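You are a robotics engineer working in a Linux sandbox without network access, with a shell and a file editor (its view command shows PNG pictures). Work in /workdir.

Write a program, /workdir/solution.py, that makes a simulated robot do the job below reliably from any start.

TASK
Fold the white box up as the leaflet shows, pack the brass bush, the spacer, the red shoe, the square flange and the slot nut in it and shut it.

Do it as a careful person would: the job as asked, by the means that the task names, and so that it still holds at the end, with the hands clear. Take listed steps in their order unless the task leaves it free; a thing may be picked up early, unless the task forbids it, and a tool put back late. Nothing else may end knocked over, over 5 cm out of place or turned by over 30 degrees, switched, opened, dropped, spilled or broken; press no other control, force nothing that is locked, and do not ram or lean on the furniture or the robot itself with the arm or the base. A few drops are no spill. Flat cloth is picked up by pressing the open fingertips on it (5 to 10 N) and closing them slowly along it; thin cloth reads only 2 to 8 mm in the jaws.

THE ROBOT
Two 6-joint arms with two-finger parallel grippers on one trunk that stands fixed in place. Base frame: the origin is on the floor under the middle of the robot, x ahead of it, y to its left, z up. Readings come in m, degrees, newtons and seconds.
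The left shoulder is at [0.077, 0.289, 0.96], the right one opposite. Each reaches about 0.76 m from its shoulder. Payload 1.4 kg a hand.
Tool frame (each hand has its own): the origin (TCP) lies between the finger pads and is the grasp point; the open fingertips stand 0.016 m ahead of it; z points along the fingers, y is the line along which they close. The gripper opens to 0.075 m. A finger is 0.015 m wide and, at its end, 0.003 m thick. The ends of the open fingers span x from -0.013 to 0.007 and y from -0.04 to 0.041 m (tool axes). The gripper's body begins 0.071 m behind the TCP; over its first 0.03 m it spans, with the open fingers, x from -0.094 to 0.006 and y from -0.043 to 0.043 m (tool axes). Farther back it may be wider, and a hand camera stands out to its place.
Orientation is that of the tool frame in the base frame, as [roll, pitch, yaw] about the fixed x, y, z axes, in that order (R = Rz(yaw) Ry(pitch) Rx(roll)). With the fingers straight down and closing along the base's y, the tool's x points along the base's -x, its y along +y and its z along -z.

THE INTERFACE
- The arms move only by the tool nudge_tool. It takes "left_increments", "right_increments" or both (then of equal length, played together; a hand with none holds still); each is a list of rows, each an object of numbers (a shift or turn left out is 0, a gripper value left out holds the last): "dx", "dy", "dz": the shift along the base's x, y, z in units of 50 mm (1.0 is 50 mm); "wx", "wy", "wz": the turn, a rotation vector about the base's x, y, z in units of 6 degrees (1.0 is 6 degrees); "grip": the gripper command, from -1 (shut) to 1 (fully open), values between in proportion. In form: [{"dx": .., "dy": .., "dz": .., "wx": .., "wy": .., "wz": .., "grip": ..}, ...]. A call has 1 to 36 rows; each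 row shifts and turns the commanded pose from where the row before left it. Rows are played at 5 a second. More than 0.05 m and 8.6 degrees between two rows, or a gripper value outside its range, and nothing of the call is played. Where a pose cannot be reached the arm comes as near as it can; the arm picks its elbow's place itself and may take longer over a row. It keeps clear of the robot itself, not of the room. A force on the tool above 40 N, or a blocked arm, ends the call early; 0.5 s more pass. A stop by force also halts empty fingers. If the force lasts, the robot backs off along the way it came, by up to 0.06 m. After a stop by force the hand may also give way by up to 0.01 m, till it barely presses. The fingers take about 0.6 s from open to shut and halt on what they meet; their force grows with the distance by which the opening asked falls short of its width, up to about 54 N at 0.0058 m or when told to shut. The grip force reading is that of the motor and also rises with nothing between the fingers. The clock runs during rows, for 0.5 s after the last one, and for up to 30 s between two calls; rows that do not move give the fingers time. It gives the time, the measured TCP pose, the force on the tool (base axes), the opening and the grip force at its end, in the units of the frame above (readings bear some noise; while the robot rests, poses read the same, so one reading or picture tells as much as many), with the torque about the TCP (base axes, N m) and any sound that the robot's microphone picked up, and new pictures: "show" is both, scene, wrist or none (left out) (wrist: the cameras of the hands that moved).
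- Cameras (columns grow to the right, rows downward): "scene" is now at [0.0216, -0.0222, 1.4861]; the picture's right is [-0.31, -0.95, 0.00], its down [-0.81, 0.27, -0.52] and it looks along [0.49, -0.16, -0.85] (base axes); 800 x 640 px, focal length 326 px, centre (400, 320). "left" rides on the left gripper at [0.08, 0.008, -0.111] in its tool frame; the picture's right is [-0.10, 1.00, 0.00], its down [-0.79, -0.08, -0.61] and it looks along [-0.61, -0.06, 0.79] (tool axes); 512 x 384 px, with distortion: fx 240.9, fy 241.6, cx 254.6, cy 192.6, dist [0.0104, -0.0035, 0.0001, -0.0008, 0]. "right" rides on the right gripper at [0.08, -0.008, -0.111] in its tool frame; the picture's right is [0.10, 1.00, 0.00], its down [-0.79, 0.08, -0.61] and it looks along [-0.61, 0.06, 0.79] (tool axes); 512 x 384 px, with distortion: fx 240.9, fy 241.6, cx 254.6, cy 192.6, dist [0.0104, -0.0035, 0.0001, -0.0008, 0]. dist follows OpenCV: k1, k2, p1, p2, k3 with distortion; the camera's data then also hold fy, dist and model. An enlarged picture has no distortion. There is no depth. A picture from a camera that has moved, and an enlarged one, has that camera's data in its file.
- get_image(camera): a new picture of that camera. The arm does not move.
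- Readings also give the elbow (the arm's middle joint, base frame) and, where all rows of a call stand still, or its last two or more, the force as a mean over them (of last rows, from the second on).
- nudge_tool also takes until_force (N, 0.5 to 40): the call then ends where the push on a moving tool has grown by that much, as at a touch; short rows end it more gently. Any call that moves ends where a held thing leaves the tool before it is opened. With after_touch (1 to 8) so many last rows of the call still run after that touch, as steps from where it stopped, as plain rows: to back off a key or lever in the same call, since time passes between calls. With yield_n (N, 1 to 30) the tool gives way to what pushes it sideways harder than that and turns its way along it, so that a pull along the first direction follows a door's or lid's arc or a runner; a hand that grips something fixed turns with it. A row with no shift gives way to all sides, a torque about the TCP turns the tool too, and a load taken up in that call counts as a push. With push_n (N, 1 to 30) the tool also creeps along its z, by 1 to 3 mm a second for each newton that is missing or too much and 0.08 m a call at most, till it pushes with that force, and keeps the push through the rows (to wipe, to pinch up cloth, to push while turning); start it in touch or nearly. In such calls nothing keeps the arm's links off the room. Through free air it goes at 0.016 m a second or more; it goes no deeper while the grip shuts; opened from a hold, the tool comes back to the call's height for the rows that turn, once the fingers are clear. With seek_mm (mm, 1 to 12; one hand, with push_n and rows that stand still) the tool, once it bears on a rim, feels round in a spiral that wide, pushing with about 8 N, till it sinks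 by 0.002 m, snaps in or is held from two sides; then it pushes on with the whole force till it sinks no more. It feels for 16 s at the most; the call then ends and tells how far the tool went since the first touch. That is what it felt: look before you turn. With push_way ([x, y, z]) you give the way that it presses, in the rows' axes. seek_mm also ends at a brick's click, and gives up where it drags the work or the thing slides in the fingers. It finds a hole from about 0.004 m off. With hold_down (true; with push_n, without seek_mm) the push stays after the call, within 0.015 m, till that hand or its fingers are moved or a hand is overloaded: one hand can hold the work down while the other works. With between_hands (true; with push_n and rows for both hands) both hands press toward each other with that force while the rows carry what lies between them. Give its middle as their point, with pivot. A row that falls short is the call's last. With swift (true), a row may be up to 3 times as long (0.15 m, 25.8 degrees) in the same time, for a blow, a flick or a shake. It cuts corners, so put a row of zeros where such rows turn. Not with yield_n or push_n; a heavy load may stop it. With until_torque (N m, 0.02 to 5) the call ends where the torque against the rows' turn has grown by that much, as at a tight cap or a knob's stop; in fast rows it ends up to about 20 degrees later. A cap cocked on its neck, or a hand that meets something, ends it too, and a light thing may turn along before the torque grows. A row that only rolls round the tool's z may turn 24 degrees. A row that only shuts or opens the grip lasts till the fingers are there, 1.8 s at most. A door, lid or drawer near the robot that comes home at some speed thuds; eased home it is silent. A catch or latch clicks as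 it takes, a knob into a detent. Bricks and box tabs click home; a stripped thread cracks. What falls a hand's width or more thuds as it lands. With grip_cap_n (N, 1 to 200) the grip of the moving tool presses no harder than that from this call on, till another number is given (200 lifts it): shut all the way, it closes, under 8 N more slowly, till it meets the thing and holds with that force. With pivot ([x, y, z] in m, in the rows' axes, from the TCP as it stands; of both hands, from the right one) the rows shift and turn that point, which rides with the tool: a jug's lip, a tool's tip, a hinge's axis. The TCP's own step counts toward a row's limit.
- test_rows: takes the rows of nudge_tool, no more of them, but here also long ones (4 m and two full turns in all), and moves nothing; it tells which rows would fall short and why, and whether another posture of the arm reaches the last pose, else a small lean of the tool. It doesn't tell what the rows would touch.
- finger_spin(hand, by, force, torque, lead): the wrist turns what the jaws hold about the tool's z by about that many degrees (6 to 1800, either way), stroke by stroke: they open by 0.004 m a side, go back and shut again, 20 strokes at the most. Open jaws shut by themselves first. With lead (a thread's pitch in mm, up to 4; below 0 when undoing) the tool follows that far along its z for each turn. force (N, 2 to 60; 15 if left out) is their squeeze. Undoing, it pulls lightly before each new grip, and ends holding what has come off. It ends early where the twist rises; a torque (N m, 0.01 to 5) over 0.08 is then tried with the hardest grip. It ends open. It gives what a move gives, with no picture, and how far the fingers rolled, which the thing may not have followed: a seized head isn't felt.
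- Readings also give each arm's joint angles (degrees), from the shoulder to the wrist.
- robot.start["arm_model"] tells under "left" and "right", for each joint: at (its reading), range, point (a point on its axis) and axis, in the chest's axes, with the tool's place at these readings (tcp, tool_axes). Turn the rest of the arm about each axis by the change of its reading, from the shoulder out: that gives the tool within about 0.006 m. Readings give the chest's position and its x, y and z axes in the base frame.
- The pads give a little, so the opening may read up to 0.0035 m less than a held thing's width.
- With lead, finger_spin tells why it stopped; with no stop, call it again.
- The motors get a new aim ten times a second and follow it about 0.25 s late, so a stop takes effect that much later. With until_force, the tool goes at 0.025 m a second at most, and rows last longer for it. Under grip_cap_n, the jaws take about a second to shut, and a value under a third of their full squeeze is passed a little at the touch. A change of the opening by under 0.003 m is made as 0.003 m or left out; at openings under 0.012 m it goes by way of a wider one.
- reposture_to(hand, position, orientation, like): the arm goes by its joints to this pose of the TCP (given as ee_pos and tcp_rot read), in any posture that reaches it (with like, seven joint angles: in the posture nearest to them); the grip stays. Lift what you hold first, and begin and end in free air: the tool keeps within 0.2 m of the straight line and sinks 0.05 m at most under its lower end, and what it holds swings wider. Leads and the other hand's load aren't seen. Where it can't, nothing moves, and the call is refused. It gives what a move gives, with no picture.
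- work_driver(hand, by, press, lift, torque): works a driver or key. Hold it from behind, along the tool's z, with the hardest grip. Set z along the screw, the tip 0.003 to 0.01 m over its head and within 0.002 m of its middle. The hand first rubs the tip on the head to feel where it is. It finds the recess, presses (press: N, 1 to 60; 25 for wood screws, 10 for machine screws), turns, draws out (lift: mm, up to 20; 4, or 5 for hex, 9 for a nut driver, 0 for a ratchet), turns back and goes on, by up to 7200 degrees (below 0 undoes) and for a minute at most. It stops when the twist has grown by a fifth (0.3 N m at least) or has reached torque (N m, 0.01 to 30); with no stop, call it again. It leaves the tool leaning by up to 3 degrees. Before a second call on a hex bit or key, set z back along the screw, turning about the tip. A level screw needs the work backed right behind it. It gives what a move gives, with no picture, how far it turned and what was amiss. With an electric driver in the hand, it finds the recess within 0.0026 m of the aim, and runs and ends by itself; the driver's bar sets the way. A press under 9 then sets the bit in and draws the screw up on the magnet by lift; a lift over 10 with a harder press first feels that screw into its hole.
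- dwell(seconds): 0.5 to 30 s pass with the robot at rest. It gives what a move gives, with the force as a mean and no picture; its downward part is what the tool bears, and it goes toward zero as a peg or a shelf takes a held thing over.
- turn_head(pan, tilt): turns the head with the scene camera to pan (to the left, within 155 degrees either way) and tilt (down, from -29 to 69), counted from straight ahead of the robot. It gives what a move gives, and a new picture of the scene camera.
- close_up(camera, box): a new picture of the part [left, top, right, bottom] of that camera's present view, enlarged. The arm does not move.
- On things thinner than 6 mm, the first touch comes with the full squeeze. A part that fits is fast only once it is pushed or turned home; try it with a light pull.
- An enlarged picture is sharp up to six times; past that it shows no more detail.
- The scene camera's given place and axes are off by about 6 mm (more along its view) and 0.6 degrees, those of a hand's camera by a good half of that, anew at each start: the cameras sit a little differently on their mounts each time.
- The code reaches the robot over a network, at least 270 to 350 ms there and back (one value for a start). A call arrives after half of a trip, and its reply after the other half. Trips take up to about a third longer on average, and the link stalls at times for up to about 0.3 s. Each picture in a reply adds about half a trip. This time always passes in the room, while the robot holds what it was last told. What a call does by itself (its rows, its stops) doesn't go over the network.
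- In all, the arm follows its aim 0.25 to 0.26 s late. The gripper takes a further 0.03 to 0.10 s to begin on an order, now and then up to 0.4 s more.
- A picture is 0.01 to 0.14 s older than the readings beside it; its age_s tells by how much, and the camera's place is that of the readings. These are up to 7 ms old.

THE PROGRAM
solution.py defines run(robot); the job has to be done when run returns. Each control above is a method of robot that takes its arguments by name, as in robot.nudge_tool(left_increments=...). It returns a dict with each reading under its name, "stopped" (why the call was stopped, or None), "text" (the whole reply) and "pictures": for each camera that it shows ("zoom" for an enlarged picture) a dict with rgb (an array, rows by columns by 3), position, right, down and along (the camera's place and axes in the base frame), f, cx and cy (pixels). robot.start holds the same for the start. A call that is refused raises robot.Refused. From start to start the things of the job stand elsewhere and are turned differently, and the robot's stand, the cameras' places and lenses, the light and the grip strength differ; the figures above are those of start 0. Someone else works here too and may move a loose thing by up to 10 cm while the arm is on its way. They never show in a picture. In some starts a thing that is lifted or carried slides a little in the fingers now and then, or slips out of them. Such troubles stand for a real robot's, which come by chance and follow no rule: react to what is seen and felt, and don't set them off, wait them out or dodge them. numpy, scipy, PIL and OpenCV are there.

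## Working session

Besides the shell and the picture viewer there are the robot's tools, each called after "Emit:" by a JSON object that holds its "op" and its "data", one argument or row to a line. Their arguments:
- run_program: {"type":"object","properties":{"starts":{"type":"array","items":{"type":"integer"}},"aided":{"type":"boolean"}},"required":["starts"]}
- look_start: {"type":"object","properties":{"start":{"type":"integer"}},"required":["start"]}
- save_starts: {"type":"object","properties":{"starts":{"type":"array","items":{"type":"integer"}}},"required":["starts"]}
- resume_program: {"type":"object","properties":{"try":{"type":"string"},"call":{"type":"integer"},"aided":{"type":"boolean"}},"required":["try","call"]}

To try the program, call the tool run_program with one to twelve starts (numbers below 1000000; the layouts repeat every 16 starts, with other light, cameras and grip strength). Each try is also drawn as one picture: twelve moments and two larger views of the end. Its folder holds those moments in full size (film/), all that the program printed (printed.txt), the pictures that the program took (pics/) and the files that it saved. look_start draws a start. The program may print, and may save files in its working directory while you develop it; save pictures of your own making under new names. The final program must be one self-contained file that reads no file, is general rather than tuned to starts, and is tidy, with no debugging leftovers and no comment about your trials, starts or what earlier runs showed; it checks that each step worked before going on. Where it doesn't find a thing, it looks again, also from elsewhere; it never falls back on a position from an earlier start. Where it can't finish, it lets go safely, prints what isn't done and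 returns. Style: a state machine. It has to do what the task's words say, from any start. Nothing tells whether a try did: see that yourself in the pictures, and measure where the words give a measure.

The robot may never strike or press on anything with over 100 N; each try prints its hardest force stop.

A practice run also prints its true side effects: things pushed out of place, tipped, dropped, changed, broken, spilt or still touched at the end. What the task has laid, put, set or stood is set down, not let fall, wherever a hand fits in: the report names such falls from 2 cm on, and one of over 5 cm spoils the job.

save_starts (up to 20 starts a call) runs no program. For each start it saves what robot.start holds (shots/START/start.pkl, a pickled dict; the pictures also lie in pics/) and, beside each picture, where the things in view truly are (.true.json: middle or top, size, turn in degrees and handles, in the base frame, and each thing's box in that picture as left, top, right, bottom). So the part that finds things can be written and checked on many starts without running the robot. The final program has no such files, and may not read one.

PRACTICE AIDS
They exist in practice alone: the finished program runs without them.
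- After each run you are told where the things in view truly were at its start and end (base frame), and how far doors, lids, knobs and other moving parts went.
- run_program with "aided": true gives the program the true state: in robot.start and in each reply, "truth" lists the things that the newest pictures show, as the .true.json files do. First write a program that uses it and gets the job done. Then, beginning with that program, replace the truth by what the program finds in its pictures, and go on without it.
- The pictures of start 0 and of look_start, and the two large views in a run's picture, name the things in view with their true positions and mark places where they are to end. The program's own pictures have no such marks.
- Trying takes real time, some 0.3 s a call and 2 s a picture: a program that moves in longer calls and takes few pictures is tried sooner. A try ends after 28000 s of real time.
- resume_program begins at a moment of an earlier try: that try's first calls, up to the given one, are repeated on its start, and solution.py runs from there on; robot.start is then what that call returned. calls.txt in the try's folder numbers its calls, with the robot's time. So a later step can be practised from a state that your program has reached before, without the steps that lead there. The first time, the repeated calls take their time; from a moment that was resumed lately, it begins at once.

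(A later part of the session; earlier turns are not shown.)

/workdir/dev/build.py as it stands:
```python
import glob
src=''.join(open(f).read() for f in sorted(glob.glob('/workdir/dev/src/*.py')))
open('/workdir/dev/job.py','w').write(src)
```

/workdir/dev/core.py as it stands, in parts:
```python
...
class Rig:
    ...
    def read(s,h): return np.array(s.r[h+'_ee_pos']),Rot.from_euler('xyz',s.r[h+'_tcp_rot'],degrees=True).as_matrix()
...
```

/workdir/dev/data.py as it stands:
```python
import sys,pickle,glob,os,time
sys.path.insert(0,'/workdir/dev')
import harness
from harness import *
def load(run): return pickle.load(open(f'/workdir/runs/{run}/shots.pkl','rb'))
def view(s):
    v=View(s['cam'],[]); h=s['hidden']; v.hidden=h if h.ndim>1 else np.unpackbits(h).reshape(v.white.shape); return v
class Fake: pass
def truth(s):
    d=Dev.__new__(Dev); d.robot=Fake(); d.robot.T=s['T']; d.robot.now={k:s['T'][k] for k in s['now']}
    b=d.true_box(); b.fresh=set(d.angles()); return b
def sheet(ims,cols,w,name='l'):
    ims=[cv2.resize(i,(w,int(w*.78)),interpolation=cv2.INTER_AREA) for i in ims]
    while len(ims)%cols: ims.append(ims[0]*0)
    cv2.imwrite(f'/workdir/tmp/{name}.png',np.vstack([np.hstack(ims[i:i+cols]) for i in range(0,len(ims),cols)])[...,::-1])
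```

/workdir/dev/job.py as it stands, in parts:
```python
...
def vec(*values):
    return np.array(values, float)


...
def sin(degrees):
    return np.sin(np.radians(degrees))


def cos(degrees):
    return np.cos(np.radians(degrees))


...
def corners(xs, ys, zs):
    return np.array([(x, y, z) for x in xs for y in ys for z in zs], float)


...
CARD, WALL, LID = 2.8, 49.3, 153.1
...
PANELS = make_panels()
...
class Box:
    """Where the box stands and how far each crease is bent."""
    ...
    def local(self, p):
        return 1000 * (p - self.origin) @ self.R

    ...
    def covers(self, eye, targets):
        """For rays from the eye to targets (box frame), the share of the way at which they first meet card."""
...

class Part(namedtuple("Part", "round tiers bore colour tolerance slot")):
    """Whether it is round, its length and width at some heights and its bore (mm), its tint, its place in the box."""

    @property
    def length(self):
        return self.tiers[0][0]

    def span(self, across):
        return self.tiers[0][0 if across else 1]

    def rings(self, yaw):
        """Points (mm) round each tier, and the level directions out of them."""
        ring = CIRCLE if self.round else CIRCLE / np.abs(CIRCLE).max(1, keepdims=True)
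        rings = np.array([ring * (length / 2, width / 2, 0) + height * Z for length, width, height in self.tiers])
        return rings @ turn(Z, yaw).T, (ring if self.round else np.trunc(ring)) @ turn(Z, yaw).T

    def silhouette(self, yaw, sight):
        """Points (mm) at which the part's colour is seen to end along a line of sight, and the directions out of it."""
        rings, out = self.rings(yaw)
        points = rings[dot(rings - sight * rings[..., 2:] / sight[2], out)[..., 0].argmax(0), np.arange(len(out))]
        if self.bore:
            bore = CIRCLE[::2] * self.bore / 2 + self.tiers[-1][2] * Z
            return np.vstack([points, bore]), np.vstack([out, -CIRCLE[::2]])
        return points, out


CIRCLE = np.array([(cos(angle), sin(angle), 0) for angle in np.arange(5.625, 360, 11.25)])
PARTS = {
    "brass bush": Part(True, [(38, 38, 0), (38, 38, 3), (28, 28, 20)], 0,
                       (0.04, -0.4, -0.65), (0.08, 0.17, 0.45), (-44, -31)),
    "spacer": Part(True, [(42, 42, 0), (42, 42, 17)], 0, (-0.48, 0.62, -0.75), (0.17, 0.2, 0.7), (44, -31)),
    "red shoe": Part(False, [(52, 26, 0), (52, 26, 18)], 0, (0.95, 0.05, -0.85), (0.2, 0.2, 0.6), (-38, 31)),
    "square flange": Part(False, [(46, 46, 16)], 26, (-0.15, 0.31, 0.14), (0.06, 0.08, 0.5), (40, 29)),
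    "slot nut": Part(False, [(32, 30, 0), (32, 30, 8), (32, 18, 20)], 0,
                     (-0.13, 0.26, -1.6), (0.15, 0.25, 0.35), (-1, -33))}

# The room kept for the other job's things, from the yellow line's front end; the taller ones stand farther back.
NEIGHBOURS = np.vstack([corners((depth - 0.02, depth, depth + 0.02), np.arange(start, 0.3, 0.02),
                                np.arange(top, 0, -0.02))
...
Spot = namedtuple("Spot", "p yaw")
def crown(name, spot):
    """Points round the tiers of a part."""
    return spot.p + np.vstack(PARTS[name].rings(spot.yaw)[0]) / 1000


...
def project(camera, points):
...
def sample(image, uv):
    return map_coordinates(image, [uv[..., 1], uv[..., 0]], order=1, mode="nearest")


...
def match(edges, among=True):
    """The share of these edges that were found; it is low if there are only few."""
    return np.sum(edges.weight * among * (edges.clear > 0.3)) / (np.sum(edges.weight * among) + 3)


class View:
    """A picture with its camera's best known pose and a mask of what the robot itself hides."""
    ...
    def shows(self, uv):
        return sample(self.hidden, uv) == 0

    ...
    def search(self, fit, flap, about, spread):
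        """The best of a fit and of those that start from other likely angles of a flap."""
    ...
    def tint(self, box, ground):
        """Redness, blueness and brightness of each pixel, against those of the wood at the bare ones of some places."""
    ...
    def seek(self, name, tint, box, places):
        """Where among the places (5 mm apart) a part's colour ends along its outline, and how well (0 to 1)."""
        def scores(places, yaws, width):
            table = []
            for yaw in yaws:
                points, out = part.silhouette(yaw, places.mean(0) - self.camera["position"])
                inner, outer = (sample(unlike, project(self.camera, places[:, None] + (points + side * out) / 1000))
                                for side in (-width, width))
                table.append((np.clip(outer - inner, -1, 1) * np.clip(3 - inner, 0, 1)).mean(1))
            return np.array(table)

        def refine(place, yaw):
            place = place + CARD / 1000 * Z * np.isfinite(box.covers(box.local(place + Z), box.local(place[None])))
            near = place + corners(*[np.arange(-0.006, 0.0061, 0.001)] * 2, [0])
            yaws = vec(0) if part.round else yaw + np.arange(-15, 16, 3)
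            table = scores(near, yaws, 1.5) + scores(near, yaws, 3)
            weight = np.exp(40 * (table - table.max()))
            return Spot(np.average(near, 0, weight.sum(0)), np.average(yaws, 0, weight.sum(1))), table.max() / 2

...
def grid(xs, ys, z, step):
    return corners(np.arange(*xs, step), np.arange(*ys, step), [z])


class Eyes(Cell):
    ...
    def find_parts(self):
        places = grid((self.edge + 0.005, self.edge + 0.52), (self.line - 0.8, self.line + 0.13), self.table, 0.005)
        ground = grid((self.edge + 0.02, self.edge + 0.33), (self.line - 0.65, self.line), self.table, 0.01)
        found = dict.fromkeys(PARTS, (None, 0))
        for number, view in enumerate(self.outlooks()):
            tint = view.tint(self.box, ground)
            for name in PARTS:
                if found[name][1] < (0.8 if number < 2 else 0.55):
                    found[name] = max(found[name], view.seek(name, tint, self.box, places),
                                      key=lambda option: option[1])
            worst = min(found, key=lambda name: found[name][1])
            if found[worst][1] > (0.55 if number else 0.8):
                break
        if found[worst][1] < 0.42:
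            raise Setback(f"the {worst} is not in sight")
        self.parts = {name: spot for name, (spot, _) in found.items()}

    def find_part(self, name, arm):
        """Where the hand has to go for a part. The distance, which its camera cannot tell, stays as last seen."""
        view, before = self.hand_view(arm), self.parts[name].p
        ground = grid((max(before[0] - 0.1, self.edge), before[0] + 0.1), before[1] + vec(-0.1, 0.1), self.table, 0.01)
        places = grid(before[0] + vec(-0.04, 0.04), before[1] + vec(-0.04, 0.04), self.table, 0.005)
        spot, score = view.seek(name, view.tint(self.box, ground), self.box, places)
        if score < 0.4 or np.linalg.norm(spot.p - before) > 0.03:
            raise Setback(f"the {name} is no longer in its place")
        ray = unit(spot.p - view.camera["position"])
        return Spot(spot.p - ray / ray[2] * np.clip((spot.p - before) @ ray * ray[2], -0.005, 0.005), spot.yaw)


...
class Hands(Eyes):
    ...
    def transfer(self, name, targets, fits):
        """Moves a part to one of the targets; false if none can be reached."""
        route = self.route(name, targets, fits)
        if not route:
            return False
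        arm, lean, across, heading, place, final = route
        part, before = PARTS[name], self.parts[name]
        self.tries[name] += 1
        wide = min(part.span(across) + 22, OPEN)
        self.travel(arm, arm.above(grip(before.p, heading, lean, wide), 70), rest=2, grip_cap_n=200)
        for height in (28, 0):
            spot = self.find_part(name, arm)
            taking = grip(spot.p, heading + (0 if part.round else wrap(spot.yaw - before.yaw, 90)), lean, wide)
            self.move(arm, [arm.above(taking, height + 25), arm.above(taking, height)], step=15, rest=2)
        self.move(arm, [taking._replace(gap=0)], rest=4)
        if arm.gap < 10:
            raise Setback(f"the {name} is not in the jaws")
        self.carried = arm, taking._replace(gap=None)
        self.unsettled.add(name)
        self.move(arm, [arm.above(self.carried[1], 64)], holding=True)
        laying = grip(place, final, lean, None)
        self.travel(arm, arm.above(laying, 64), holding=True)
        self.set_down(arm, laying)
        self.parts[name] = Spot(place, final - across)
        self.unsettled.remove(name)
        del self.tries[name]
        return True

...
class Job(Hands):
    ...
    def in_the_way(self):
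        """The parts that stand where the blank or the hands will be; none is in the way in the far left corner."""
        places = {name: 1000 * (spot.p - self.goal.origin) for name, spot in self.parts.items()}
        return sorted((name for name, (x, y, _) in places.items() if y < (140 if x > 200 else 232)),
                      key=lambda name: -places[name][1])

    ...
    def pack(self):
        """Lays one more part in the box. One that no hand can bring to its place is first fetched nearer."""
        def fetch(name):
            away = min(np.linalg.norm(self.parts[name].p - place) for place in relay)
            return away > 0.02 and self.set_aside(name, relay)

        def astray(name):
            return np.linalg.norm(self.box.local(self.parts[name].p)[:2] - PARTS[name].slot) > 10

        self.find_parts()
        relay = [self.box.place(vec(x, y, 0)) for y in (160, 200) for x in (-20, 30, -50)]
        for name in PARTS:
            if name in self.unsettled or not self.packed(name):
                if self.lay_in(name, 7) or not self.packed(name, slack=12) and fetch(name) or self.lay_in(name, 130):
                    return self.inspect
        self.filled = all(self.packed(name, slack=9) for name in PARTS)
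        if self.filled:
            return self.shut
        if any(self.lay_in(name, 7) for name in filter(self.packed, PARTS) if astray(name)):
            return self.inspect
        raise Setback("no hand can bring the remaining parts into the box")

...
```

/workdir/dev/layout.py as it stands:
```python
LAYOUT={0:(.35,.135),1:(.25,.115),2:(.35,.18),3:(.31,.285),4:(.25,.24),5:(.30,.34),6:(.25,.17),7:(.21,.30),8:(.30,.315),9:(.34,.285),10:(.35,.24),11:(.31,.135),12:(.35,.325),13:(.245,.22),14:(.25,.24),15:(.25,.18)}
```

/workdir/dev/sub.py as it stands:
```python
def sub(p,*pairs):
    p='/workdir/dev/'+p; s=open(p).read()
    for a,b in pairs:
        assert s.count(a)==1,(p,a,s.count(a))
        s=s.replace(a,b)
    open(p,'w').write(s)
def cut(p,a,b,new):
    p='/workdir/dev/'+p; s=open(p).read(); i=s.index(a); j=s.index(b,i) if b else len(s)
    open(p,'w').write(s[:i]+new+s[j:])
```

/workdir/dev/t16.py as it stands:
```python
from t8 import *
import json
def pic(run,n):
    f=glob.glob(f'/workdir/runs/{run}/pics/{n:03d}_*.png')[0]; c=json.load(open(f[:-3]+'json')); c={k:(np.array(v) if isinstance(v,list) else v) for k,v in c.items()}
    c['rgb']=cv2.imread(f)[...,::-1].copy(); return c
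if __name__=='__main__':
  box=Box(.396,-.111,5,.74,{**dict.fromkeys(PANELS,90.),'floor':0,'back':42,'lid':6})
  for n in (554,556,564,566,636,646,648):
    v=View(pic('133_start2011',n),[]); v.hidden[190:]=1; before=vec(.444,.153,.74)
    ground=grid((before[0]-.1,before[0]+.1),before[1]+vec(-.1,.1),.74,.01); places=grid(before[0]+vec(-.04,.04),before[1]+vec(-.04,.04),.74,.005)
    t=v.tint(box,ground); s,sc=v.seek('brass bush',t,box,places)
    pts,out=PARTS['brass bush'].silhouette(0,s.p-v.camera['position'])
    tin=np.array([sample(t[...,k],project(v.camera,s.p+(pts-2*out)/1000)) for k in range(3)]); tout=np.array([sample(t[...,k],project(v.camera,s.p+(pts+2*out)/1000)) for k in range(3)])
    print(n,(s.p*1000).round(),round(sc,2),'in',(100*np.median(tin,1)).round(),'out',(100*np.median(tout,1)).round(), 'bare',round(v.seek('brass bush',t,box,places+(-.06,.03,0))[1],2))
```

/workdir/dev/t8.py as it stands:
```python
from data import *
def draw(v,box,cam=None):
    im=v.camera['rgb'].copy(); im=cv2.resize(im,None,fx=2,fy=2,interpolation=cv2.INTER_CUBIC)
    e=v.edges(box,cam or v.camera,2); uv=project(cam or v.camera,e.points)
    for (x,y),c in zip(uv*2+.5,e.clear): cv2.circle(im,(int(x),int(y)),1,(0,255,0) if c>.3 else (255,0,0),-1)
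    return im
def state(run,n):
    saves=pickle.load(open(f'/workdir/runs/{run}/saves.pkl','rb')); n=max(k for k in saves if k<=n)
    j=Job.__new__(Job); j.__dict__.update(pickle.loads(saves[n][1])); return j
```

```bash
cd /workdir/dev; grep -n "def find_part\b" -A8 harness.py | cut -c1-260; cat > t17.py <<'EOF'
import os
os.environ['OMP_NUM_THREADS']=os.environ['OPENBLAS_NUM_THREADS']='1'
from t8 import *
import multiprocessing as mp
cv2.setNumThreads(1)
RUNS=[os.path.basename(d) for d in sorted(glob.glob('/workdir/runs/12[0127]_*')) if os.path.exists(d+'/shots.pkl')]
def one(r):
    S=load(r); out=[]; last=None; rng=np.random.default_rng(0)
    for s in S:
        if s['kind']=='scene' or not s['box']: continue
        c=s['cam']; sg=1 if s['kind']=='left' else -1
        M=np.c_[c['right'],c['down'],c['along']]@np.array([[-.1*sg,1,0],[-.79,-.08*sg,-.61],[-.61,-.06*sg,.79]])
        tcp=c['position']-M@vec(.08,.008*sg,-.111)
        near=[(np.linalg.norm(s['T'][n]['centre'][:2]-tcp[:2]),n) for n in PARTS if n in s['now']]
        if not near or min(near)[0]>.04 or tcp[2]>.84: continue
        n=min(near)[1]; p=vec(*s['T'][n]['centre'][:2],.74); b=Box(*s['box'][0][:2],s['box'][1],.74,s['box'][2]); v=view(s)
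        ground=grid((p[0]-.1,p[0]+.1),p[1]+vec(-.1,.1),.74,.01); t=v.tint(b,ground)
        G=grid((-.02,.021),(-.02,.021),0,.005)
        sp,sc=v.seek(n,t,b,p+G); step=np.linalg.norm(sp.p-last[1]) if last and last[0]==n and s['n']-last[2]<3 else np.nan
        far=[q for q in (p+.06*vec(cos(a),sin(a),0) for a in range(0,360,45)) if v.shows(project(c,q[None]))[0] and q[0]>.36]
        bare=v.seek(n,t,b,far[rng.integers(len(far))]+G*.5)[1] if far else 0
        out.append((n,sc,1000*np.linalg.norm((sp.p-p)[:2]),1000*step,bare)); last=n,sp.p,s['n']
    return out
with mp.Pool(2) as p: R=sum(p.map(one,RUNS),[])
for n in PARTS:
    A=np.array([r[1:] for r in R if r[0]==n]); print(n,len(A),'score',np.percentile(100*A[:,0],[0,5,50]),'off',np.percentile(A[:,1],[50,95,100]),'step',np.nanpercentile(A[:,2],[50,95,100]),'bare',np.percentile(100*A[:,3],[50,90,100]))
EOF
time python3 t17.py
```

```text
95:    def find_part(s,name,arm):
96-        try: p=super().find_part(name,arm); log(s.robot.n,name,SCORES,1000*(p.p-s.parts[name].p),round(wrap(p.yaw-s.parts[name].yaw,90))); return p
97-        finally: SCORES.clear()
98-    def posture(s,arm,options,needs):
99-        o=super().posture(arm,options,needs); m=arm.margin(needs(o))
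100-        if m<10: log('   posture',sys._getframe(1).f_code.co_name,[i for i,x in enumerate(options) if x is o],round(m))
101-        return o
102-    def route(s,name,targets,fits):
103-        t=time.time(); r=super().route(name,targets,fits); log('route',name,r and (r[0].name,r[1],r[2],round(r[3]),round(r[5])),round(time.time()-t,1)); return r
brass bush 48 score [ 1.4 22.6 89.7] off [ 6.1 22.  26.3] step [ 1.2  2.3 13. ] bare [ 5.7 20.3 34.1]
spacer 46 score [66.6 75.2 93. ] off [ 6.9 11.4 12.7] step [1.2 2.2 2.9] bare [ 1.2  5.8 11.2]
red shoe 42 score [61.1 70.9 97.3] off [ 5.1 10.8 11.8] step [ 1.1  2.5 11.1] bare [ 2.3 23.3 30.1]
square flange 45 score [84.1 88.9 99.4] off [ 6.  10.5 13.1] step [1.1 2.  2.3] bare [ 4.5 13.4 25. ]
slot nut 38 score [73.5 80.3 96.3] off [ 5.4 10.6 11. ] step [0.7 1.9 2.2] bare [ 0.  14.1 36.8]
real	0m16.934s
user	0m29.290s
sys	0m2.321s
```

```bash
cd /workdir; ls runs/127_start54; cat runs/12[0127]_*/log.txt 2>/dev/null | grep -E "^[0-9]+ (brass bush|spacer|red shoe|square flange|slot nut) \[" > /tmp/fp.txt; wc -l /tmp/fp.txt; head -3 /tmp/fp.txt; python3 - <<'EOF'
import re,numpy as np
R=[]
for l in open('/tmp/fp.txt'):
    m=re.match(r'\d+ ([a-z ]+) \[(.*?)\] \[(.*?)\]',l); sc=float(re.findall(r'[\d.]+',m[2].replace('float64',''))[-1]); d=np.array(m[3].split(),float); R.append((m[1],sc,np.linalg.norm(d[:2])))
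for n in {r[0] for r in R}:
    A=np.array([r[1:] for r in R if r[0]==n]); print(n,len(A),np.sort(A[:,0])[:6],np.sort(A[:,1])[-5:].round())
EOF
```

```text
calls.pkl
calls.txt
film
film.png
log.txt
pics
printed.txt
saves.pkl
shots.pkl
solution.py
215 /tmp/fp.txt
26 red shoe [0.88] [-2.2  0.8 -1.5] 1
28 red shoe [0.83] [-2.   0.6 -1.7] 1
41 square flange [0.98] [ 1.  -0.1 -0.2] 0
red shoe 43 [0.61 0.68 0.72 0.73 0.76 0.76] [4. 4. 4. 6. 7.]
square flange 45 [0.84 0.86 0.89 0.9  0.91 0.91] [3. 3. 3. 3. 3.]
brass bush 44 [0.51 0.52 0.57 0.57 0.61 0.67] [ 4.  4.  4. 11. 24.]
slot nut 38 [0.62 0.74 0.79 0.82 0.82 0.83] [3. 3. 3. 3. 5.]
spacer 45 [0.67 0.73 0.75 0.79 0.81 0.81] [3. 3. 4. 4. 4.]
```

```bash
cd /workdir; grep -E "^[0-9]+ brass bush \[" -A0 runs/12[0127]_*/log.txt | python3 -c "
import sys,re,numpy as np
for l in sys.stdin:
    d=np.array(re.search(r'\] \[(.*?)\]',l)[1].split(),float)
    if np.linalg.norm(d[:2])>8: print(l.strip())"; cd dev; cat > /tmp/e4.py <<'EOF'
exec(open('/workdir/dev/sub.py').read())
sub('src/d_eyes.py',
 ("    def find_part(self, name, arm):\n","    def find_part(self, name, arm, reach):\n"),
 ('''"""Where the hand has to go for a part. The distance, which its camera cannot tell, stays as last seen."""''',
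  '''"""Where the hand has to go for a part that is within reach (m) of where the head saw it.

        The distance, which the hand's camera cannot tell, stays as the head saw it.
        """'''),
 ("""        places = grid(before[0] + vec(-0.04, 0.04), before[1] + vec(-0.04, 0.04), self.table, 0.005)
""","""        places = ground_disc(before, reach)
"""),
 ("score < 0.4 or np.linalg.norm(spot.p - before) > 0.03","score < 0.35 or np.linalg.norm(spot.p - before) > reach + 0.003"))
sub('src/d_eyes.py',("""        places = ground_disc(before, reach)
""","""        shifts = grid((-0.03, 0.031), (-0.03, 0.031), 0, 0.005)
        places = vec(*before[:2], self.table) + shifts[np.linalg.norm(shifts, axis=1) < reach]
"""))
sub('src/e_job.py',("spot = self.find_part(name, arm)","spot = self.find_part(name, arm, 0.012 + 0.004 * self.tries[name])"))
sub('src/f_job.py',
 ("key=lambda name: -places[name][1])","key=lambda name: (self.tries[name] // 2, -places[name][1]))"),
 ("""        for name in PARTS:
            if name in self.unsettled""","""        for name in sorted(PARTS, key=lambda name: self.tries[name] // 2):
            if name in self.unsettled"""),
 ('''"""Lays one more part in the box. One that no hand can bring to its place is first fetched nearer."""''',
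  '''"""Lays one more part in the box.

        One that no hand can bring to its place is first fetched nearer; one that fails twice lets the others go first.
        """'''))
sub('harness.py',("def find_part(s,name,arm):","def find_part(s,name,arm,reach):"),("super().find_part(name,arm)","super().find_part(name,arm,reach)"))
EOF
python3 /tmp/e4.py; python3 build.py;  awk 'length>120 {print FNR":"length": "$0}' job.py; cat > t18.py <<'EOF'
from t16 import *
box=Box(.396,-.111,5,.74,{**dict.fromkeys(PANELS,90.),'floor':0,'back':42,'lid':6})
class J(Job):
    def __init__(s): s.box=box; s.table=.74; s.edge=.31; s.parts={'brass bush':Spot(vec(.449,.151,.74),0)}
    def hand_view(s,n): v=View(pic('133_start2011',n),[]); v.hidden[190:]=1; return v
for n in (554,556,564,566,636,646,648):
    try: print(n,J().find_part('brass bush',n,.016).p*1000)
    except Setback as e: print(n,e)
EOF
python3 t18.py
```

```text
554 [450.8 151.  740.8]
556 [445.  157.5 735. ]
564 [451.  150.9 740.9]
566 [444.9 155.4 735.6]
636 [450.8 150.9 740.9]
646 [450.7 150.7 740.9]
648 [444.3 157.  735. ]Traceback (most recent call last):
  File "<string>", line 4, in <module>
    d=np.array(re.search(r'\] \[(.*?)\]',l)[1].split(),float)
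               ~~~~~~~~~~~~~~~~~~~~~~~~~~~~^^^
TypeError: 'NoneType' object is not subscriptable
```

```bash
cd /workdir/dev; cat >> t18.py <<'EOF'
ims=[]
for n in (554,556,566,648):
    j=J(); v=j.hand_view(n); p=j.find_part('brass bush',n,.016).p
    im=cv2.resize(v.camera['rgb'],None,fx=3,fy=3,interpolation=cv2.INTER_CUBIC)
    for x,y in project(v.camera,crown('brass bush',Spot(p,0)))*3+1: cv2.circle(im,(int(x),int(y)),1,(255,0,255),-1)
    ims.append(im[150:550,560:960])
cv2.imwrite('/workdir/tmp/a.png',np.hstack(ims)[...,::-1])
EOF
python3 t18.py >/dev/null; grep -h "brass bush \[" /workdir/runs/12[0127]_*/log.txt | grep -E "\[0.5[0-9]?\]"
```

```text
58 brass bush [0.57] [-0.3  1.1 -0.7] 0
525 brass bush [0.51] [-0.9 -2.6  0.3] 0
435 brass bush [0.57] [0.8 0.2 0.8] 0
504 brass bush [0.52] [ 1.5  1.3 -0.1] 0
```

View /workdir/tmp/a.png

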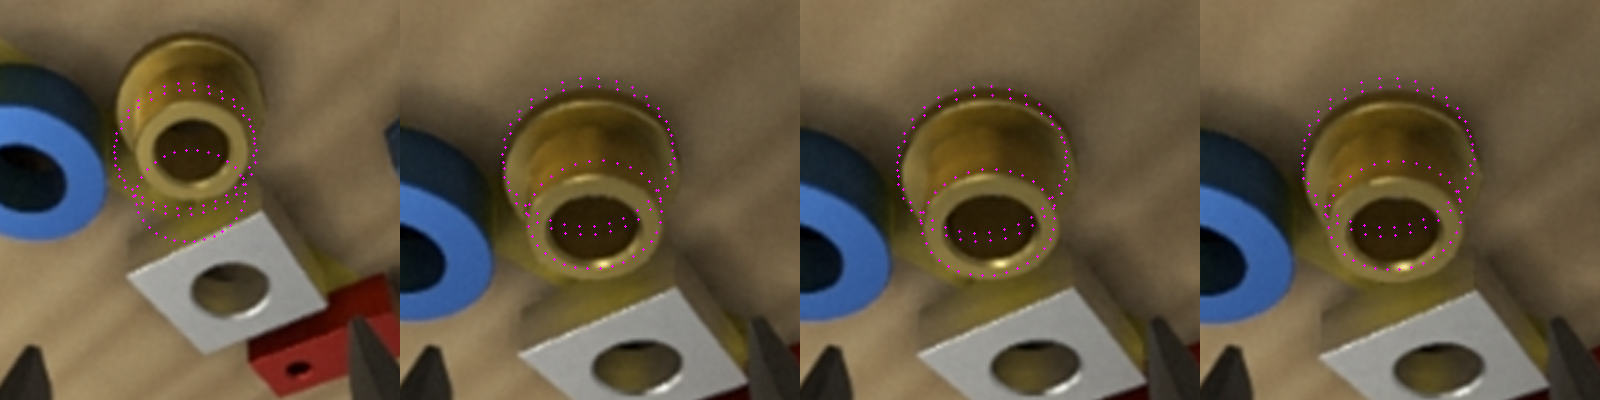

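```bash
cd /workdir/dev; cat > t19.py <<'EOF'
import os
os.environ['OMP_NUM_THREADS']=os.environ['OPENBLAS_NUM_THREADS']='1'
from t16 import *
import multiprocessing as mp
cv2.setNumThreads(1)
RUNS=[os.path.basename(d) for d in sorted(glob.glob('/workdir/runs/12[0127]_*')) if os.path.exists(d+'/shots.pkl')]
N='brass bush'
def seek(self,tint,box,places,w):
    part=PARTS[N]
    def scores(places,yaws,width):
        points,out=part.silhouette(0,places.mean(0)-self.camera["position"])
        inner,outer=(sample(unlike,project(self.camera,places[:,None]+(points+side*out)/1000)) for side in(-width,width))
        s=(np.clip(outer-inner,-1,1)*np.clip(3-inner,0,1)).mean(1)
        uv,hole=(project(self.camera,places[:,None]+(CIRCLE[::2]*r+20*Z)/1000) for r in(12,7.5))
        h=(np.clip((sample(tint[...,2],uv)-sample(tint[...,2],hole))/.4,-1,1)*np.clip(4-sample(unlike,uv),0,1)).mean(1)
        return ((1-w)*s+w*h)[None]
    def refine(place):
        place=place+CARD/1000*Z*np.isfinite(box.covers(box.local(place+Z),box.local(place[None])))
        near=place+corners(*[np.arange(-.006,.0061,.001)]*2,[0]); table=scores(near,0,1.5)+scores(near,0,3); weight=np.exp(40*(table-table.max()))
        return np.average(near,0,weight.sum(0)),table.max()/2
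    unlike=np.where(self.hidden,9,np.linalg.norm((tint-part.colour)/part.tolerance,axis=2))
    alike=(sample(unlike,project(self.camera,places[:,None]+(11*CIRCLE[::4]+12*Z)/1000))<2.5).sum(1)
    places,found=places[alike>=min(3,alike.max())],[]; table=scores(places,0,3.5)
    for _ in range(3):
        b=table[0].argmax(); found.append(refine(places[b])); table[:,np.linalg.norm(places-places[b],axis=1)<.02]=-1
    return max(found,key=lambda o:o[1])
W=(0,.25,.4)
def one(r):
    S=load(r); out=[]; k=0; L=int(r.split('start')[1])%16; e,l=LAYOUT[L]
    for s in S:
        if not s['box'] or N not in s['now']: continue
        c=s['cam']; p=vec(*s['T'][N]['centre'][:2],.74); b=Box(*s['box'][0][:2],s['box'][1],.74,s['box'][2]); v=view(s)
        if not v.shows(project(c,p+.02*CIRCLE[::4])).all() or np.isfinite(b.covers(b.local(c['position']),b.local(p+.015*Z+.015*CIRCLE[::8]))).any(): continue
        if s['kind']=='scene':
            k+=1
            if c['f']<400 or k%4: continue
            places=grid((e+.005,e+.52),(l-.8,l+.13),.74,.005); ground=grid((e+.02,e+.33),(l-.65,l),.74,.01)
        else:
            if np.linalg.norm(c['position']-p)>.21: continue
            ground=grid((max(p[0]-.1,e),p[0]+.1),p[1]+vec(-.1,.1),.74,.01); places=p+grid((-.04,.04),(-.04,.04),0,.005)
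        try: t=v.tint(b,ground)
        except Setback: continue
        row=[s['kind']=='scene']
        for w in W:
            q,sc=seek(v,t,b,places,w); rest=places[np.linalg.norm(places-p,axis=1)>.03]; row+=[sc,1000*np.linalg.norm((q-p)[:2]),seek(v,t,b,rest,w)[1]]
        out.append(row)
    return out
if __name__=='__main__':
    box=Box(.396,-.111,5,.74,{**dict.fromkeys(PANELS,90.),'floor':0,'back':42,'lid':6})
    for n in (554,556,566,648):
        v=View(pic('133_start2011',n),[]); v.hidden[190:]=1; p=vec(.444,.153,.74); t=v.tint(box,grid((p[0]-.1,p[0]+.1),p[1]+vec(-.1,.1),.74,.01))
        print(n,[((1000*q[:2]).round(),round(float(sc),2)) for q,sc in (seek(v,t,box,p+grid((-.04,.04),(-.04,.04),0,.005),w) for w in W)])
    with mp.Pool(2) as p: R=np.array(sum(p.map(one,RUNS),[]))
    for kind in (1,0):
        A=R[R[:,0]==kind]
        for i,w in enumerate(W): B=A[:,1+3*i:4+3*i]; print('scene' if kind else 'hand',len(A),w,'score',np.percentile(100*B[:,0],[0,3,10,50]),'off',np.percentile(B[:,1],[50,95,100]),'other',np.percentile(100*B[:,2],[50,90,100]),'lead',np.percentile(100*(B[:,0]-B[:,2]),[0,3,10]))
EOF
time python3 t19.py
```

```text
554 [(array([451., 150.]), 0.46), (array([444., 161.]), 0.54), (array([444., 161.]), 0.63)]
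556 [(array([473., 131.]), 0.42), (array([443., 158.]), 0.51), (array([443., 158.]), 0.61)]
566 [(array([473., 130.]), 0.42), (array([443., 157.]), 0.51), (array([443., 158.]), 0.61)]
648 [(array([473., 130.]), 0.42), (array([443., 157.]), 0.52), (array([443., 157.]), 0.61)]
scene 118 0 score [58.5 66.5 79.4 93. ] off [ 6.2 10.4 11.3] other [25.3 32.2 48.1] lead [33.9 41.6 48.4]
scene 118 0.25 score [64.1 71.7 83.4 94.4] off [ 6.2 10.4 11.5] other [26.  29.9 32.2] lead [43.5 50.9 57.1]
scene 118 0.4 score [67.5 76.6 86.2 95.6] off [ 6.2 10.5 11.4] other [29.6 33.6 35.3] lead [42.3 51.7 56.8]
hand 43 0 score [46.9 50.3 59.6 89.9] off [ 5.3 12.2 14.5] other [22.4 27.8 41.6] lead [10.3 19.6 32.9]
hand 43 0.25 score [41.4 50.3 65.4 90.7] off [ 5.9 10.2 13.9] other [27.7 33.3 36.6] lead [ 7.  23.2 34. ]
hand 43 0.4 score [40.9 59.4 71.8 92.5] off [ 6.  10.2 13.8] other [32.4 39.  43.1] lead [10.9 27.2 38.9]
real	0m23.254s
user	0m41.676s
sys	0m3.093s
```

```bash
cd /workdir/dev; cat > /tmp/e5.py <<'EOF'
exec(open('/workdir/dev/sub.py').read())
sub('src/b_box.py',
 ('''class Part(namedtuple("Part", "round tiers bore colour tolerance slot")):
    """Whether it is round, its length and width at some heights and its bore (mm), its tint, its place in the box."""
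''','''class Part(namedtuple("Part", "round tiers colour tolerance slot bore pit", defaults=(0, 0))):
    """Whether it is round, its length and width at some heights (mm), its tint and its place in the box.

    A bore is a hole at which the tint ends; a pit is one that has the part's own hue, but is darker than its rim.
    """
'''))
cut('src/b_box.py','PARTS = {','\n# The room kept','''PARTS = {
    "brass bush": Part(True, [(38, 38, 0), (38, 38, 3), (28, 28, 20)],
                       (0.04, -0.4, -0.65), (0.08, 0.17, 0.45), (-44, -31), pit=19.5),
    "spacer": Part(True, [(42, 42, 0), (42, 42, 17)], (-0.48, 0.62, -0.75), (0.17, 0.2, 0.7), (44, -31)),
    "red shoe": Part(False, [(52, 26, 0), (52, 26, 18)], (0.95, 0.05, -0.85), (0.2, 0.2, 0.6), (-38, 31)),
    "square flange": Part(False, [(46, 46, 16)], (-0.15, 0.31, 0.14), (0.06, 0.08, 0.5), (40, 29), bore=26),
    "slot nut": Part(False, [(32, 30, 0), (32, 30, 8), (32, 18, 20)],
                     (-0.13, 0.26, -1.6), (0.15, 0.25, 0.35), (-1, -33))}
''')
cut('src/c_vision.py','        def scores(places, yaws, width):','        def refine(','''        def scores(places, yaws, width):
            def at(image, points):
                return sample(image, project(self.camera, places[:, None] + points / 1000))

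            table = []
            for yaw in yaws:
                points, out = part.silhouette(yaw, places.mean(0) - self.camera["position"])
                inner, outer = (at(unlike, points + side * out) for side in (-width, width))
                table.append((np.clip(outer - inner, -1, 1) * np.clip(3 - inner, 0, 1)).mean(1))
            if not part.pit:
                return np.array(table)
            rim, pit = (CIRCLE[::2] * (part.pit / 2 + step) + part.tiers[-1][2] * Z for step in (2.25, -2.25))
            shade = np.clip((at(tint[..., 2], rim) - at(tint[..., 2], pit)) / 0.4, -1, 1)
            return 0.65 * np.array(table) + 0.35 * (shade * np.clip(4 - at(unlike, rim), 0, 1)).mean(1)

''')
EOF
python3 /tmp/e5.py; python3 build.py; sed -n '/^PARTS = /,/^NEIGHBOURS/p' job.py; sed -n '/def seek/,/def refine/p' job.py | tail -8; awk 'length>120 {print FNR":"length": "$0}' job.py; python3 t18.py; python3 t17.py
```

```text
PARTS = {
    "brass bush": Part(True, [(38, 38, 0), (38, 38, 3), (28, 28, 20)],
                       (0.04, -0.4, -0.65), (0.08, 0.17, 0.45), (-44, -31), pit=19.5),
    "spacer": Part(True, [(42, 42, 0), (42, 42, 17)], (-0.48, 0.62, -0.75), (0.17, 0.2, 0.7), (44, -31)),
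    "red shoe": Part(False, [(52, 26, 0), (52, 26, 18)], (0.95, 0.05, -0.85), (0.2, 0.2, 0.6), (-38, 31)),
    "square flange": Part(False, [(46, 46, 16)], (-0.15, 0.31, 0.14), (0.06, 0.08, 0.5), (40, 29), bore=26),
    "slot nut": Part(False, [(32, 30, 0), (32, 30, 8), (32, 18, 20)],
                     (-0.13, 0.26, -1.6), (0.15, 0.25, 0.35), (-1, -33))}

# The room kept for the other job's things, from the yellow line's front end; the taller ones stand farther back.
NEIGHBOURS = np.vstack([corners((depth - 0.02, depth, depth + 0.02), np.arange(start, 0.3, 0.02),
                table.append((np.clip(outer - inner, -1, 1) * np.clip(3 - inner, 0, 1)).mean(1))
            if not part.pit:
                return np.array(table)
            rim, pit = (CIRCLE[::2] * (part.pit / 2 + step) + part.tiers[-1][2] * Z for step in (2.25, -2.25))
            shade = np.clip((at(tint[..., 2], rim) - at(tint[..., 2], pit)) / 0.4, -1, 1)
            return 0.65 * np.array(table) + 0.35 * (shade * np.clip(4 - at(unlike, rim), 0, 1)).mean(1)

        def refine(place, yaw):
554 [445.6 159.  735. ]
556 [444.7 155.2 735.6]
564 [445.4 159.  735. ]
566 [444.8 155.1 735.7]
636 [445.4 159.2 735. ]
646 [445.3 158.9 735. ]
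648 [444.4 154.7 735.8]
brass bush 48 score [ 3.1 30.2 91.1] off [ 6.3 20.2 27.6] step [1.  2.1 2.3] bare [ 6.  20.6 38.5]
spacer 46 score [66.6 75.2 93. ] off [ 6.9 11.4 12.7] step [1.2 2.2 2.9] bare [ 1.2  5.8 11.2]
red shoe 42 score [61.1 70.9 97.3] off [ 5.1 10.8 11.8] step [ 1.1  2.5 11.1] bare [ 2.3 23.3 30.1]
square flange 45 score [84.1 88.9 99.4] off [ 6.  10.5 13.1] step [1.1 2.  2.3] bare [ 4.5 13.4 25. ]
slot nut 38 score [73.5 80.3 96.3] off [ 5.4 10.6 11. ] step [0.7 1.9 2.2] bare [ 0.  14.1 36.8]
```

```bash
cd /workdir/dev; cp job.py ../solution.py; cp job.py sol_v4.py; cp -r src src_v4; timeout 250 python3 t11.py "[(L,0) for L in (0,2,11,7)]" | cut -c1-170
```

```text
L0/0 fla:l21 sho:l35 bus:l21 | bus:l35 spa:r41 sho:l21 fla:r28 nut:l51 16s ok
L2/0 sho:l21 fla:l21 spa:l41 bus:l35 | bus:l41 spa:l28 spa:r21 sho:l21 fla:l28 nut:l35 21s ok
L11/0 spa:l35 nut:r21 fla:l21 sho:l21 | bus:l21 spa:r21 sho:l21 fla:l21 nut:r21 15s ok
L7/0 spa:l21 | bus:l21 spa:l21 sho:l21 fla:l21 nut:l21 10s ok
```

Emit:
{"op": "run_program", "data": {
  "starts": [2027,2043,2019,2020,2021,2022,2024,2029,2030,2031,2032,2033],
  "aided": false
}}

```text
start 2027: the program ran to its end; ended at 1602 s after 631 calls; force stops 0; side effects: none; picture: runs/134_start2027/film.png
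truly, at the start (base frame, m): white box middle [0.484, -0.326, 0.741], turned -164.0 degrees; brass bush middle [0.444, 0.153, 0.75], turned -116.0 degrees; white box inside top [0.485, -0.328, 0.743], turned -164.0 degrees; spacer middle [0.564, 0.021, 0.748], turned -126.0 degrees; red shoe middle [0.337, -0.132, 0.749], turned -180.0 degrees; square flange middle [0.395, -0.055, 0.748], turned -72.0 degrees; slot nut middle [0.524, -0.045, 0.75], turned -177.0 degrees; white box right front ear middle [0.348, -0.253, 0.741], turned to -0.0 degrees (shut 90.0, open 0.0); black collet nut middle [0.389, 0.429, 0.752], turned 0.0 degrees; black collet nut middle [0.389, 0.344, 0.752], turned 0.0 degrees; white box right side middle [0.377, -0.356, 0.741], turned to 0.0 degrees (shut 90.0, open 0.0); black collet nut middle [0.389, 0.259, 0.752], turned 0.0 degrees; white box front wall middle [0.455, -0.224, 0.741], turned to -0.0 degrees (shut 90.0, open 0.0); white box wall top middle [0.447, -0.197, 0.741], turned to -0.0 degrees (shut 90.0, open 0.0); white box inner wall middle [0.44, -0.17, 0.741], turned to 0.0 degrees (shut 90.0, open 0.0); spring collet middle [0.509, 0.314, 0.762], turned 0.0 degrees
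truly, at the end (base frame, m): white box middle [0.415, -0.128, 0.741], turned -178.0 degrees; brass bush middle [0.372, -0.16, 0.753], turned -104.0 degrees; white box inside top [0.416, -0.13, 0.743], turned -178.0 degrees; spacer middle [0.464, -0.16, 0.751], turned -102.0 degrees; red shoe middle [0.376, -0.098, 0.752], turned -178.0 degrees; square flange middle [0.456, -0.099, 0.751], turned -178.0 degrees; slot nut middle [0.42, -0.164, 0.753], turned -177.0 degrees; black collet nut middle [0.389, 0.429, 0.752], turned 0.0 degrees; black collet nut middle [0.389, 0.344, 0.752], turned 0.0 degrees; yellow marker ring middle [0.389, 0.649, 0.747], turned 0.0 degrees; black collet nut middle [0.389, 0.259, 0.752], turned 0.0 degrees; red marker ring middle [0.389, 0.739, 0.747], turned 0.0 degrees; spring collet middle [0.509, 0.314, 0.762], turned 0.0 degrees; white box right back ear middle [0.359, -0.209, 0.766], turned to 89.4 degrees (shut 90.0, open 0.0); white box back wall middle [0.418, -0.211, 0.766], turned to 87.6 degrees (shut 90.0, open 0.0); spring collet middle [0.509, 0.259, 0.762], turned 0.0 degrees
truly, parts that move: white box right front ear turns from 90 (shut) to 0 (open) degrees: -0 at the start, -78.5 to 152.2 on the way, 89.6 at the end; white box right side turns from 90 (shut) to 0 (open) degrees: 0 at the start, 0 to 161.1 on the way, 89.6 at the end; white box front wall turns from 90 (shut) to 0 (open) degrees: -0 at the start, -0.1 to 90.9 on the way, 89.4 at the end; white box wall top turns from 90 (shut) to 0 (open) degrees: -0 at the start, -0.1 to 138.9 on the way, 88.2 at the end; white box inner wall turns from 90 (shut) to 0 (open) degrees: 0 at the start, 0 to 109.1 on the way, 90.9 at the end; white box right back ear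 turns from 90 (shut) to 0 (open) degrees: 0 at the start, -78.5 to 161.6 on the way, 89.4 at the end; white box right lid wing turns from 90 (shut) to 0 (open) degrees: 0 at the start, 0 to 172 on the way, 95.5 at the end; white box back wall turns from 90 (shut) to 0 (open) degrees: -0 at the start, -0.7 to 90.5 on the way, 87.6 at the end
fold_sides: the box has left its place
pack: the brass bush is not in the jaws

start 2043: the program ran to its end; ended at 1744 s after 709 calls; force stops 1, the hardest at 40 N; side effects: none; picture: runs/134_start2043/film.png
truly, at the start (base frame, m): white box middle [0.484, -0.326, 0.741], turned -164.0 degrees; brass bush middle [0.444, 0.153, 0.75], turned -116.0 degrees; white box inside top [0.485, -0.328, 0.743], turned -164.0 degrees; spacer middle [0.564, 0.021, 0.748], turned -126.0 degrees; red shoe middle [0.337, -0.132, 0.749], turned -180.0 degrees; square flange middle [0.395, -0.055, 0.748], turned -72.0 degrees; slot nut middle [0.524, -0.045, 0.75], turned -177.0 degrees; white box right side middle [0.377, -0.356, 0.741], turned to 0.0 degrees (shut 90.0, open 0.0); white box right front ear middle [0.348, -0.253, 0.741], turned to -0.0 degrees (shut 90.0, open 0.0); black collet nut middle [0.389, 0.429, 0.752], turned 0.0 degrees; black collet nut middle [0.389, 0.344, 0.752], turned 0.0 degrees; white box front wall middle [0.455, -0.224, 0.741], turned to -0.0 degrees (shut 90.0, open 0.0); black collet nut middle [0.389, 0.259, 0.752], turned 0.0 degrees; white box wall top middle [0.447, -0.197, 0.741], turned to -0.0 degrees (shut 90.0, open 0.0); white box right back ear middle [0.406, -0.458, 0.741], turned to 0.0 degrees (shut 90.0, open 0.0); white box inner wall middle [0.44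, -0.17, 0.741], turned to 0.0 degrees (shut 90.0, open 0.0)
truly, at the end (base frame, m): white box middle [0.407, -0.119, 0.741], turned -179.0 degrees; brass bush middle [0.363, -0.152, 0.753], turned -32.0 degrees; white box inside top [0.407, -0.12, 0.743], turned -179.0 degrees; spacer middle [0.455, -0.153, 0.751], turned -101.0 degrees; red shoe middle [0.369, -0.091, 0.752], turned -88.0 degrees; square flange middle [0.447, -0.085, 0.751], turned -179.0 degrees; slot nut middle [0.409, -0.155, 0.753], turned -180.0 degrees; black collet nut middle [0.389, 0.429, 0.752], turned 0.0 degrees; black collet nut middle [0.389, 0.344, 0.752], turned 0.0 degrees; yellow marker ring middle [0.389, 0.649, 0.747], turned 0.0 degrees; black collet nut middle [0.389, 0.259, 0.752], turned 0.0 degrees; red marker ring middle [0.389, 0.739, 0.747], turned 0.0 degrees; spring collet middle [0.509, 0.314, 0.762], turned 0.0 degrees; white box right back ear middle [0.349, -0.198, 0.766], turned to 89.4 degrees (shut 90.0, open 0.0); white box back wall middle [0.407, -0.201, 0.766], turned to 87.5 degrees (shut 90.0, open 0.0); spring collet middle [0.509, 0.259, 0.762], turned 0.0 degrees
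truly, parts that move: white box right side turns from 90 (shut) to 0 (open) degrees: 0 at the start, 0 to 160 on the way, 90.2 at the end; white box right front ear turns from 90 (shut) to 0 (open) degrees: -0 at the start, -74.6 to 152.9 on the way, 89.6 at the end; white box front wall turns from 90 (shut) to 0 (open) degrees: -0 at the start, -0.1 to 90.6 on the way, 89.5 at the end; white box wall top turns from 90 (shut) to 0 (open) degrees: -0 at the start, -0 to 135.9 on the way, 90.4 at the end; white box right back ear turns from 90 (shut) to 0 (open) degrees: 0 at the start, -74.6 to 162.2 on the way, 89.4 at the end; white box inner wall turns from 90 (shut) to 0 (open) degrees: 0 at the start, -0.2 to 110.8 on the way, 89.8 at the end; white box back wall turns from 90 (shut) to 0 (open) degrees: -0 at the start, -0.8 to 90.5 on the way, 87.5 at the end; white box left side turns from 90 (shut) to 0 (open) degrees: 0 at the start, 0 to 151.2 on the way, 89.2 at the end
place_blank: a move was stopped (stopped in row 13 (right hand): the force on the tool passed its limit at 40 N (the readings are from after the stop); the commanded pose is now the measured one)
crease_top: the inner wall has not come up
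fold_lid_flaps: the box has left its place
pack: what the jaws held has slipped out

start 2019: the program ran to its end; ended at 1426 s after 568 calls; force stops 0; side effects: none; picture: runs/134_start2019/film.png
truly, at the start (base frame, m): white box middle [0.422, -0.192, 0.741], turned 167.0 degrees; brass bush middle [0.39, 0.074, 0.75], turned 48.0 degrees; white box inside top [0.421, -0.194, 0.743], turned 167.0 degrees; spacer middle [0.535, 0.168, 0.748], turned 74.0 degrees; red shoe middle [0.613, 0.077, 0.749], turned -42.0 degrees; square flange middle [0.483, 0.081, 0.748], turned -87.0 degrees; slot nut middle [0.67, 0.15, 0.75], turned 127.0 degrees; black collet nut middle [0.389, 0.494, 0.752], turned 0.0 degrees; white box right side middle [0.314, -0.167, 0.741], turned to -0.0 degrees (shut 90.0, open 0.0); black collet nut middle [0.389, 0.579, 0.752], turned 0.0 degrees; black collet nut middle [0.389, 0.409, 0.752], turned 0.0 degrees; white box right front ear middle [0.338, -0.062, 0.741], turned to -0.0 degrees (shut 90.0, open 0.0); white box front wall middle [0.446, -0.089, 0.741], turned to -0.0 degrees (shut 90.0, open 0.0); white box right back ear middle [0.29, -0.27, 0.741], turned to 0.0 degrees (shut 90.0, open 0.0); white box back wall middle [0.398, -0.296, 0.741], turned to -0.0 degrees (shut 90.0, open 0.0); white box wall top middle [0.452, -0.062, 0.741], turned to -0.0 degrees (shut 90.0, open 0.0)
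truly, at the end (base frame, m): white box middle [0.427, -0.11, 0.741], turned -177.0 degrees; brass bush middle [0.385, -0.142, 0.753], turned 136.0 degrees; white box inside top [0.427, -0.112, 0.743], turned -177.0 degrees; spacer middle [0.474, -0.138, 0.751], turned 80.0 degrees; red shoe middle [0.389, -0.082, 0.752], turned 3.0 degrees; square flange middle [0.466, -0.076, 0.751], turned 3.0 degrees; slot nut middle [0.433, -0.143, 0.753], turned -177.0 degrees; black collet nut middle [0.389, 0.494, 0.752], turned 0.0 degrees; black collet nut middle [0.389, 0.579, 0.752], turned 0.0 degrees; black collet nut middle [0.389, 0.409, 0.752], turned 0.0 degrees; spring collet middle [0.509, 0.464, 0.762], turned 0.0 degrees; spring collet middle [0.509, 0.409, 0.762], turned 0.0 degrees; collet stand middle [0.509, 0.409, 0.748], turned -90.0 degrees; spring collet middle [0.509, 0.354, 0.762], turned 0.0 degrees; white box right back ear middle [0.373, -0.192, 0.766], turned to 89.4 degrees (shut 90.0, open 0.0); countersink middle [0.609, 0.464, 0.788], turned 0.0 degrees
truly, parts that move: white box right side turns from 90 (shut) to 0 (open) degrees: -0 at the start, -0 to 161.7 on the way, 90 at the end; white box right front ear turns from 90 (shut) to 0 (open) degrees: -0 at the start, -78.8 to 155.8 on the way, 89.6 at the end; white box front wall turns from 90 (shut) to 0 (open) degrees: -0 at the start, -0.2 to 90.6 on the way, 89.5 at the end; white box right back ear turns from 90 (shut) to 0 (open) degrees: 0 at the start, -78.9 to 162.1 on the way, 89.4 at the end; white box back wall turns from 90 (shut) to 0 (open) degrees: -0 at the start, -0.7 to 90.5 on the way, 87.5 at the end; white box wall top turns from 90 (shut) to 0 (open) degrees: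 -0 at the start, -0 to 138.3 on the way, 91.9 at the end; white box inner wall turns from 90 (shut) to 0 (open) degrees: -0 at the start, -0.3 to 109.7 on the way, 88.6 at the end; white box left side turns from 90 (shut) to 0 (open) degrees: 0 at the start, 0 to 150.9 on the way, 89.4 at the end
pack: what the jaws held has slipped out

start 2020: the program ran to its end; ended at 1648 s after 659 calls; force stops 0; side effects: none; picture: runs/134_start2020/film.png
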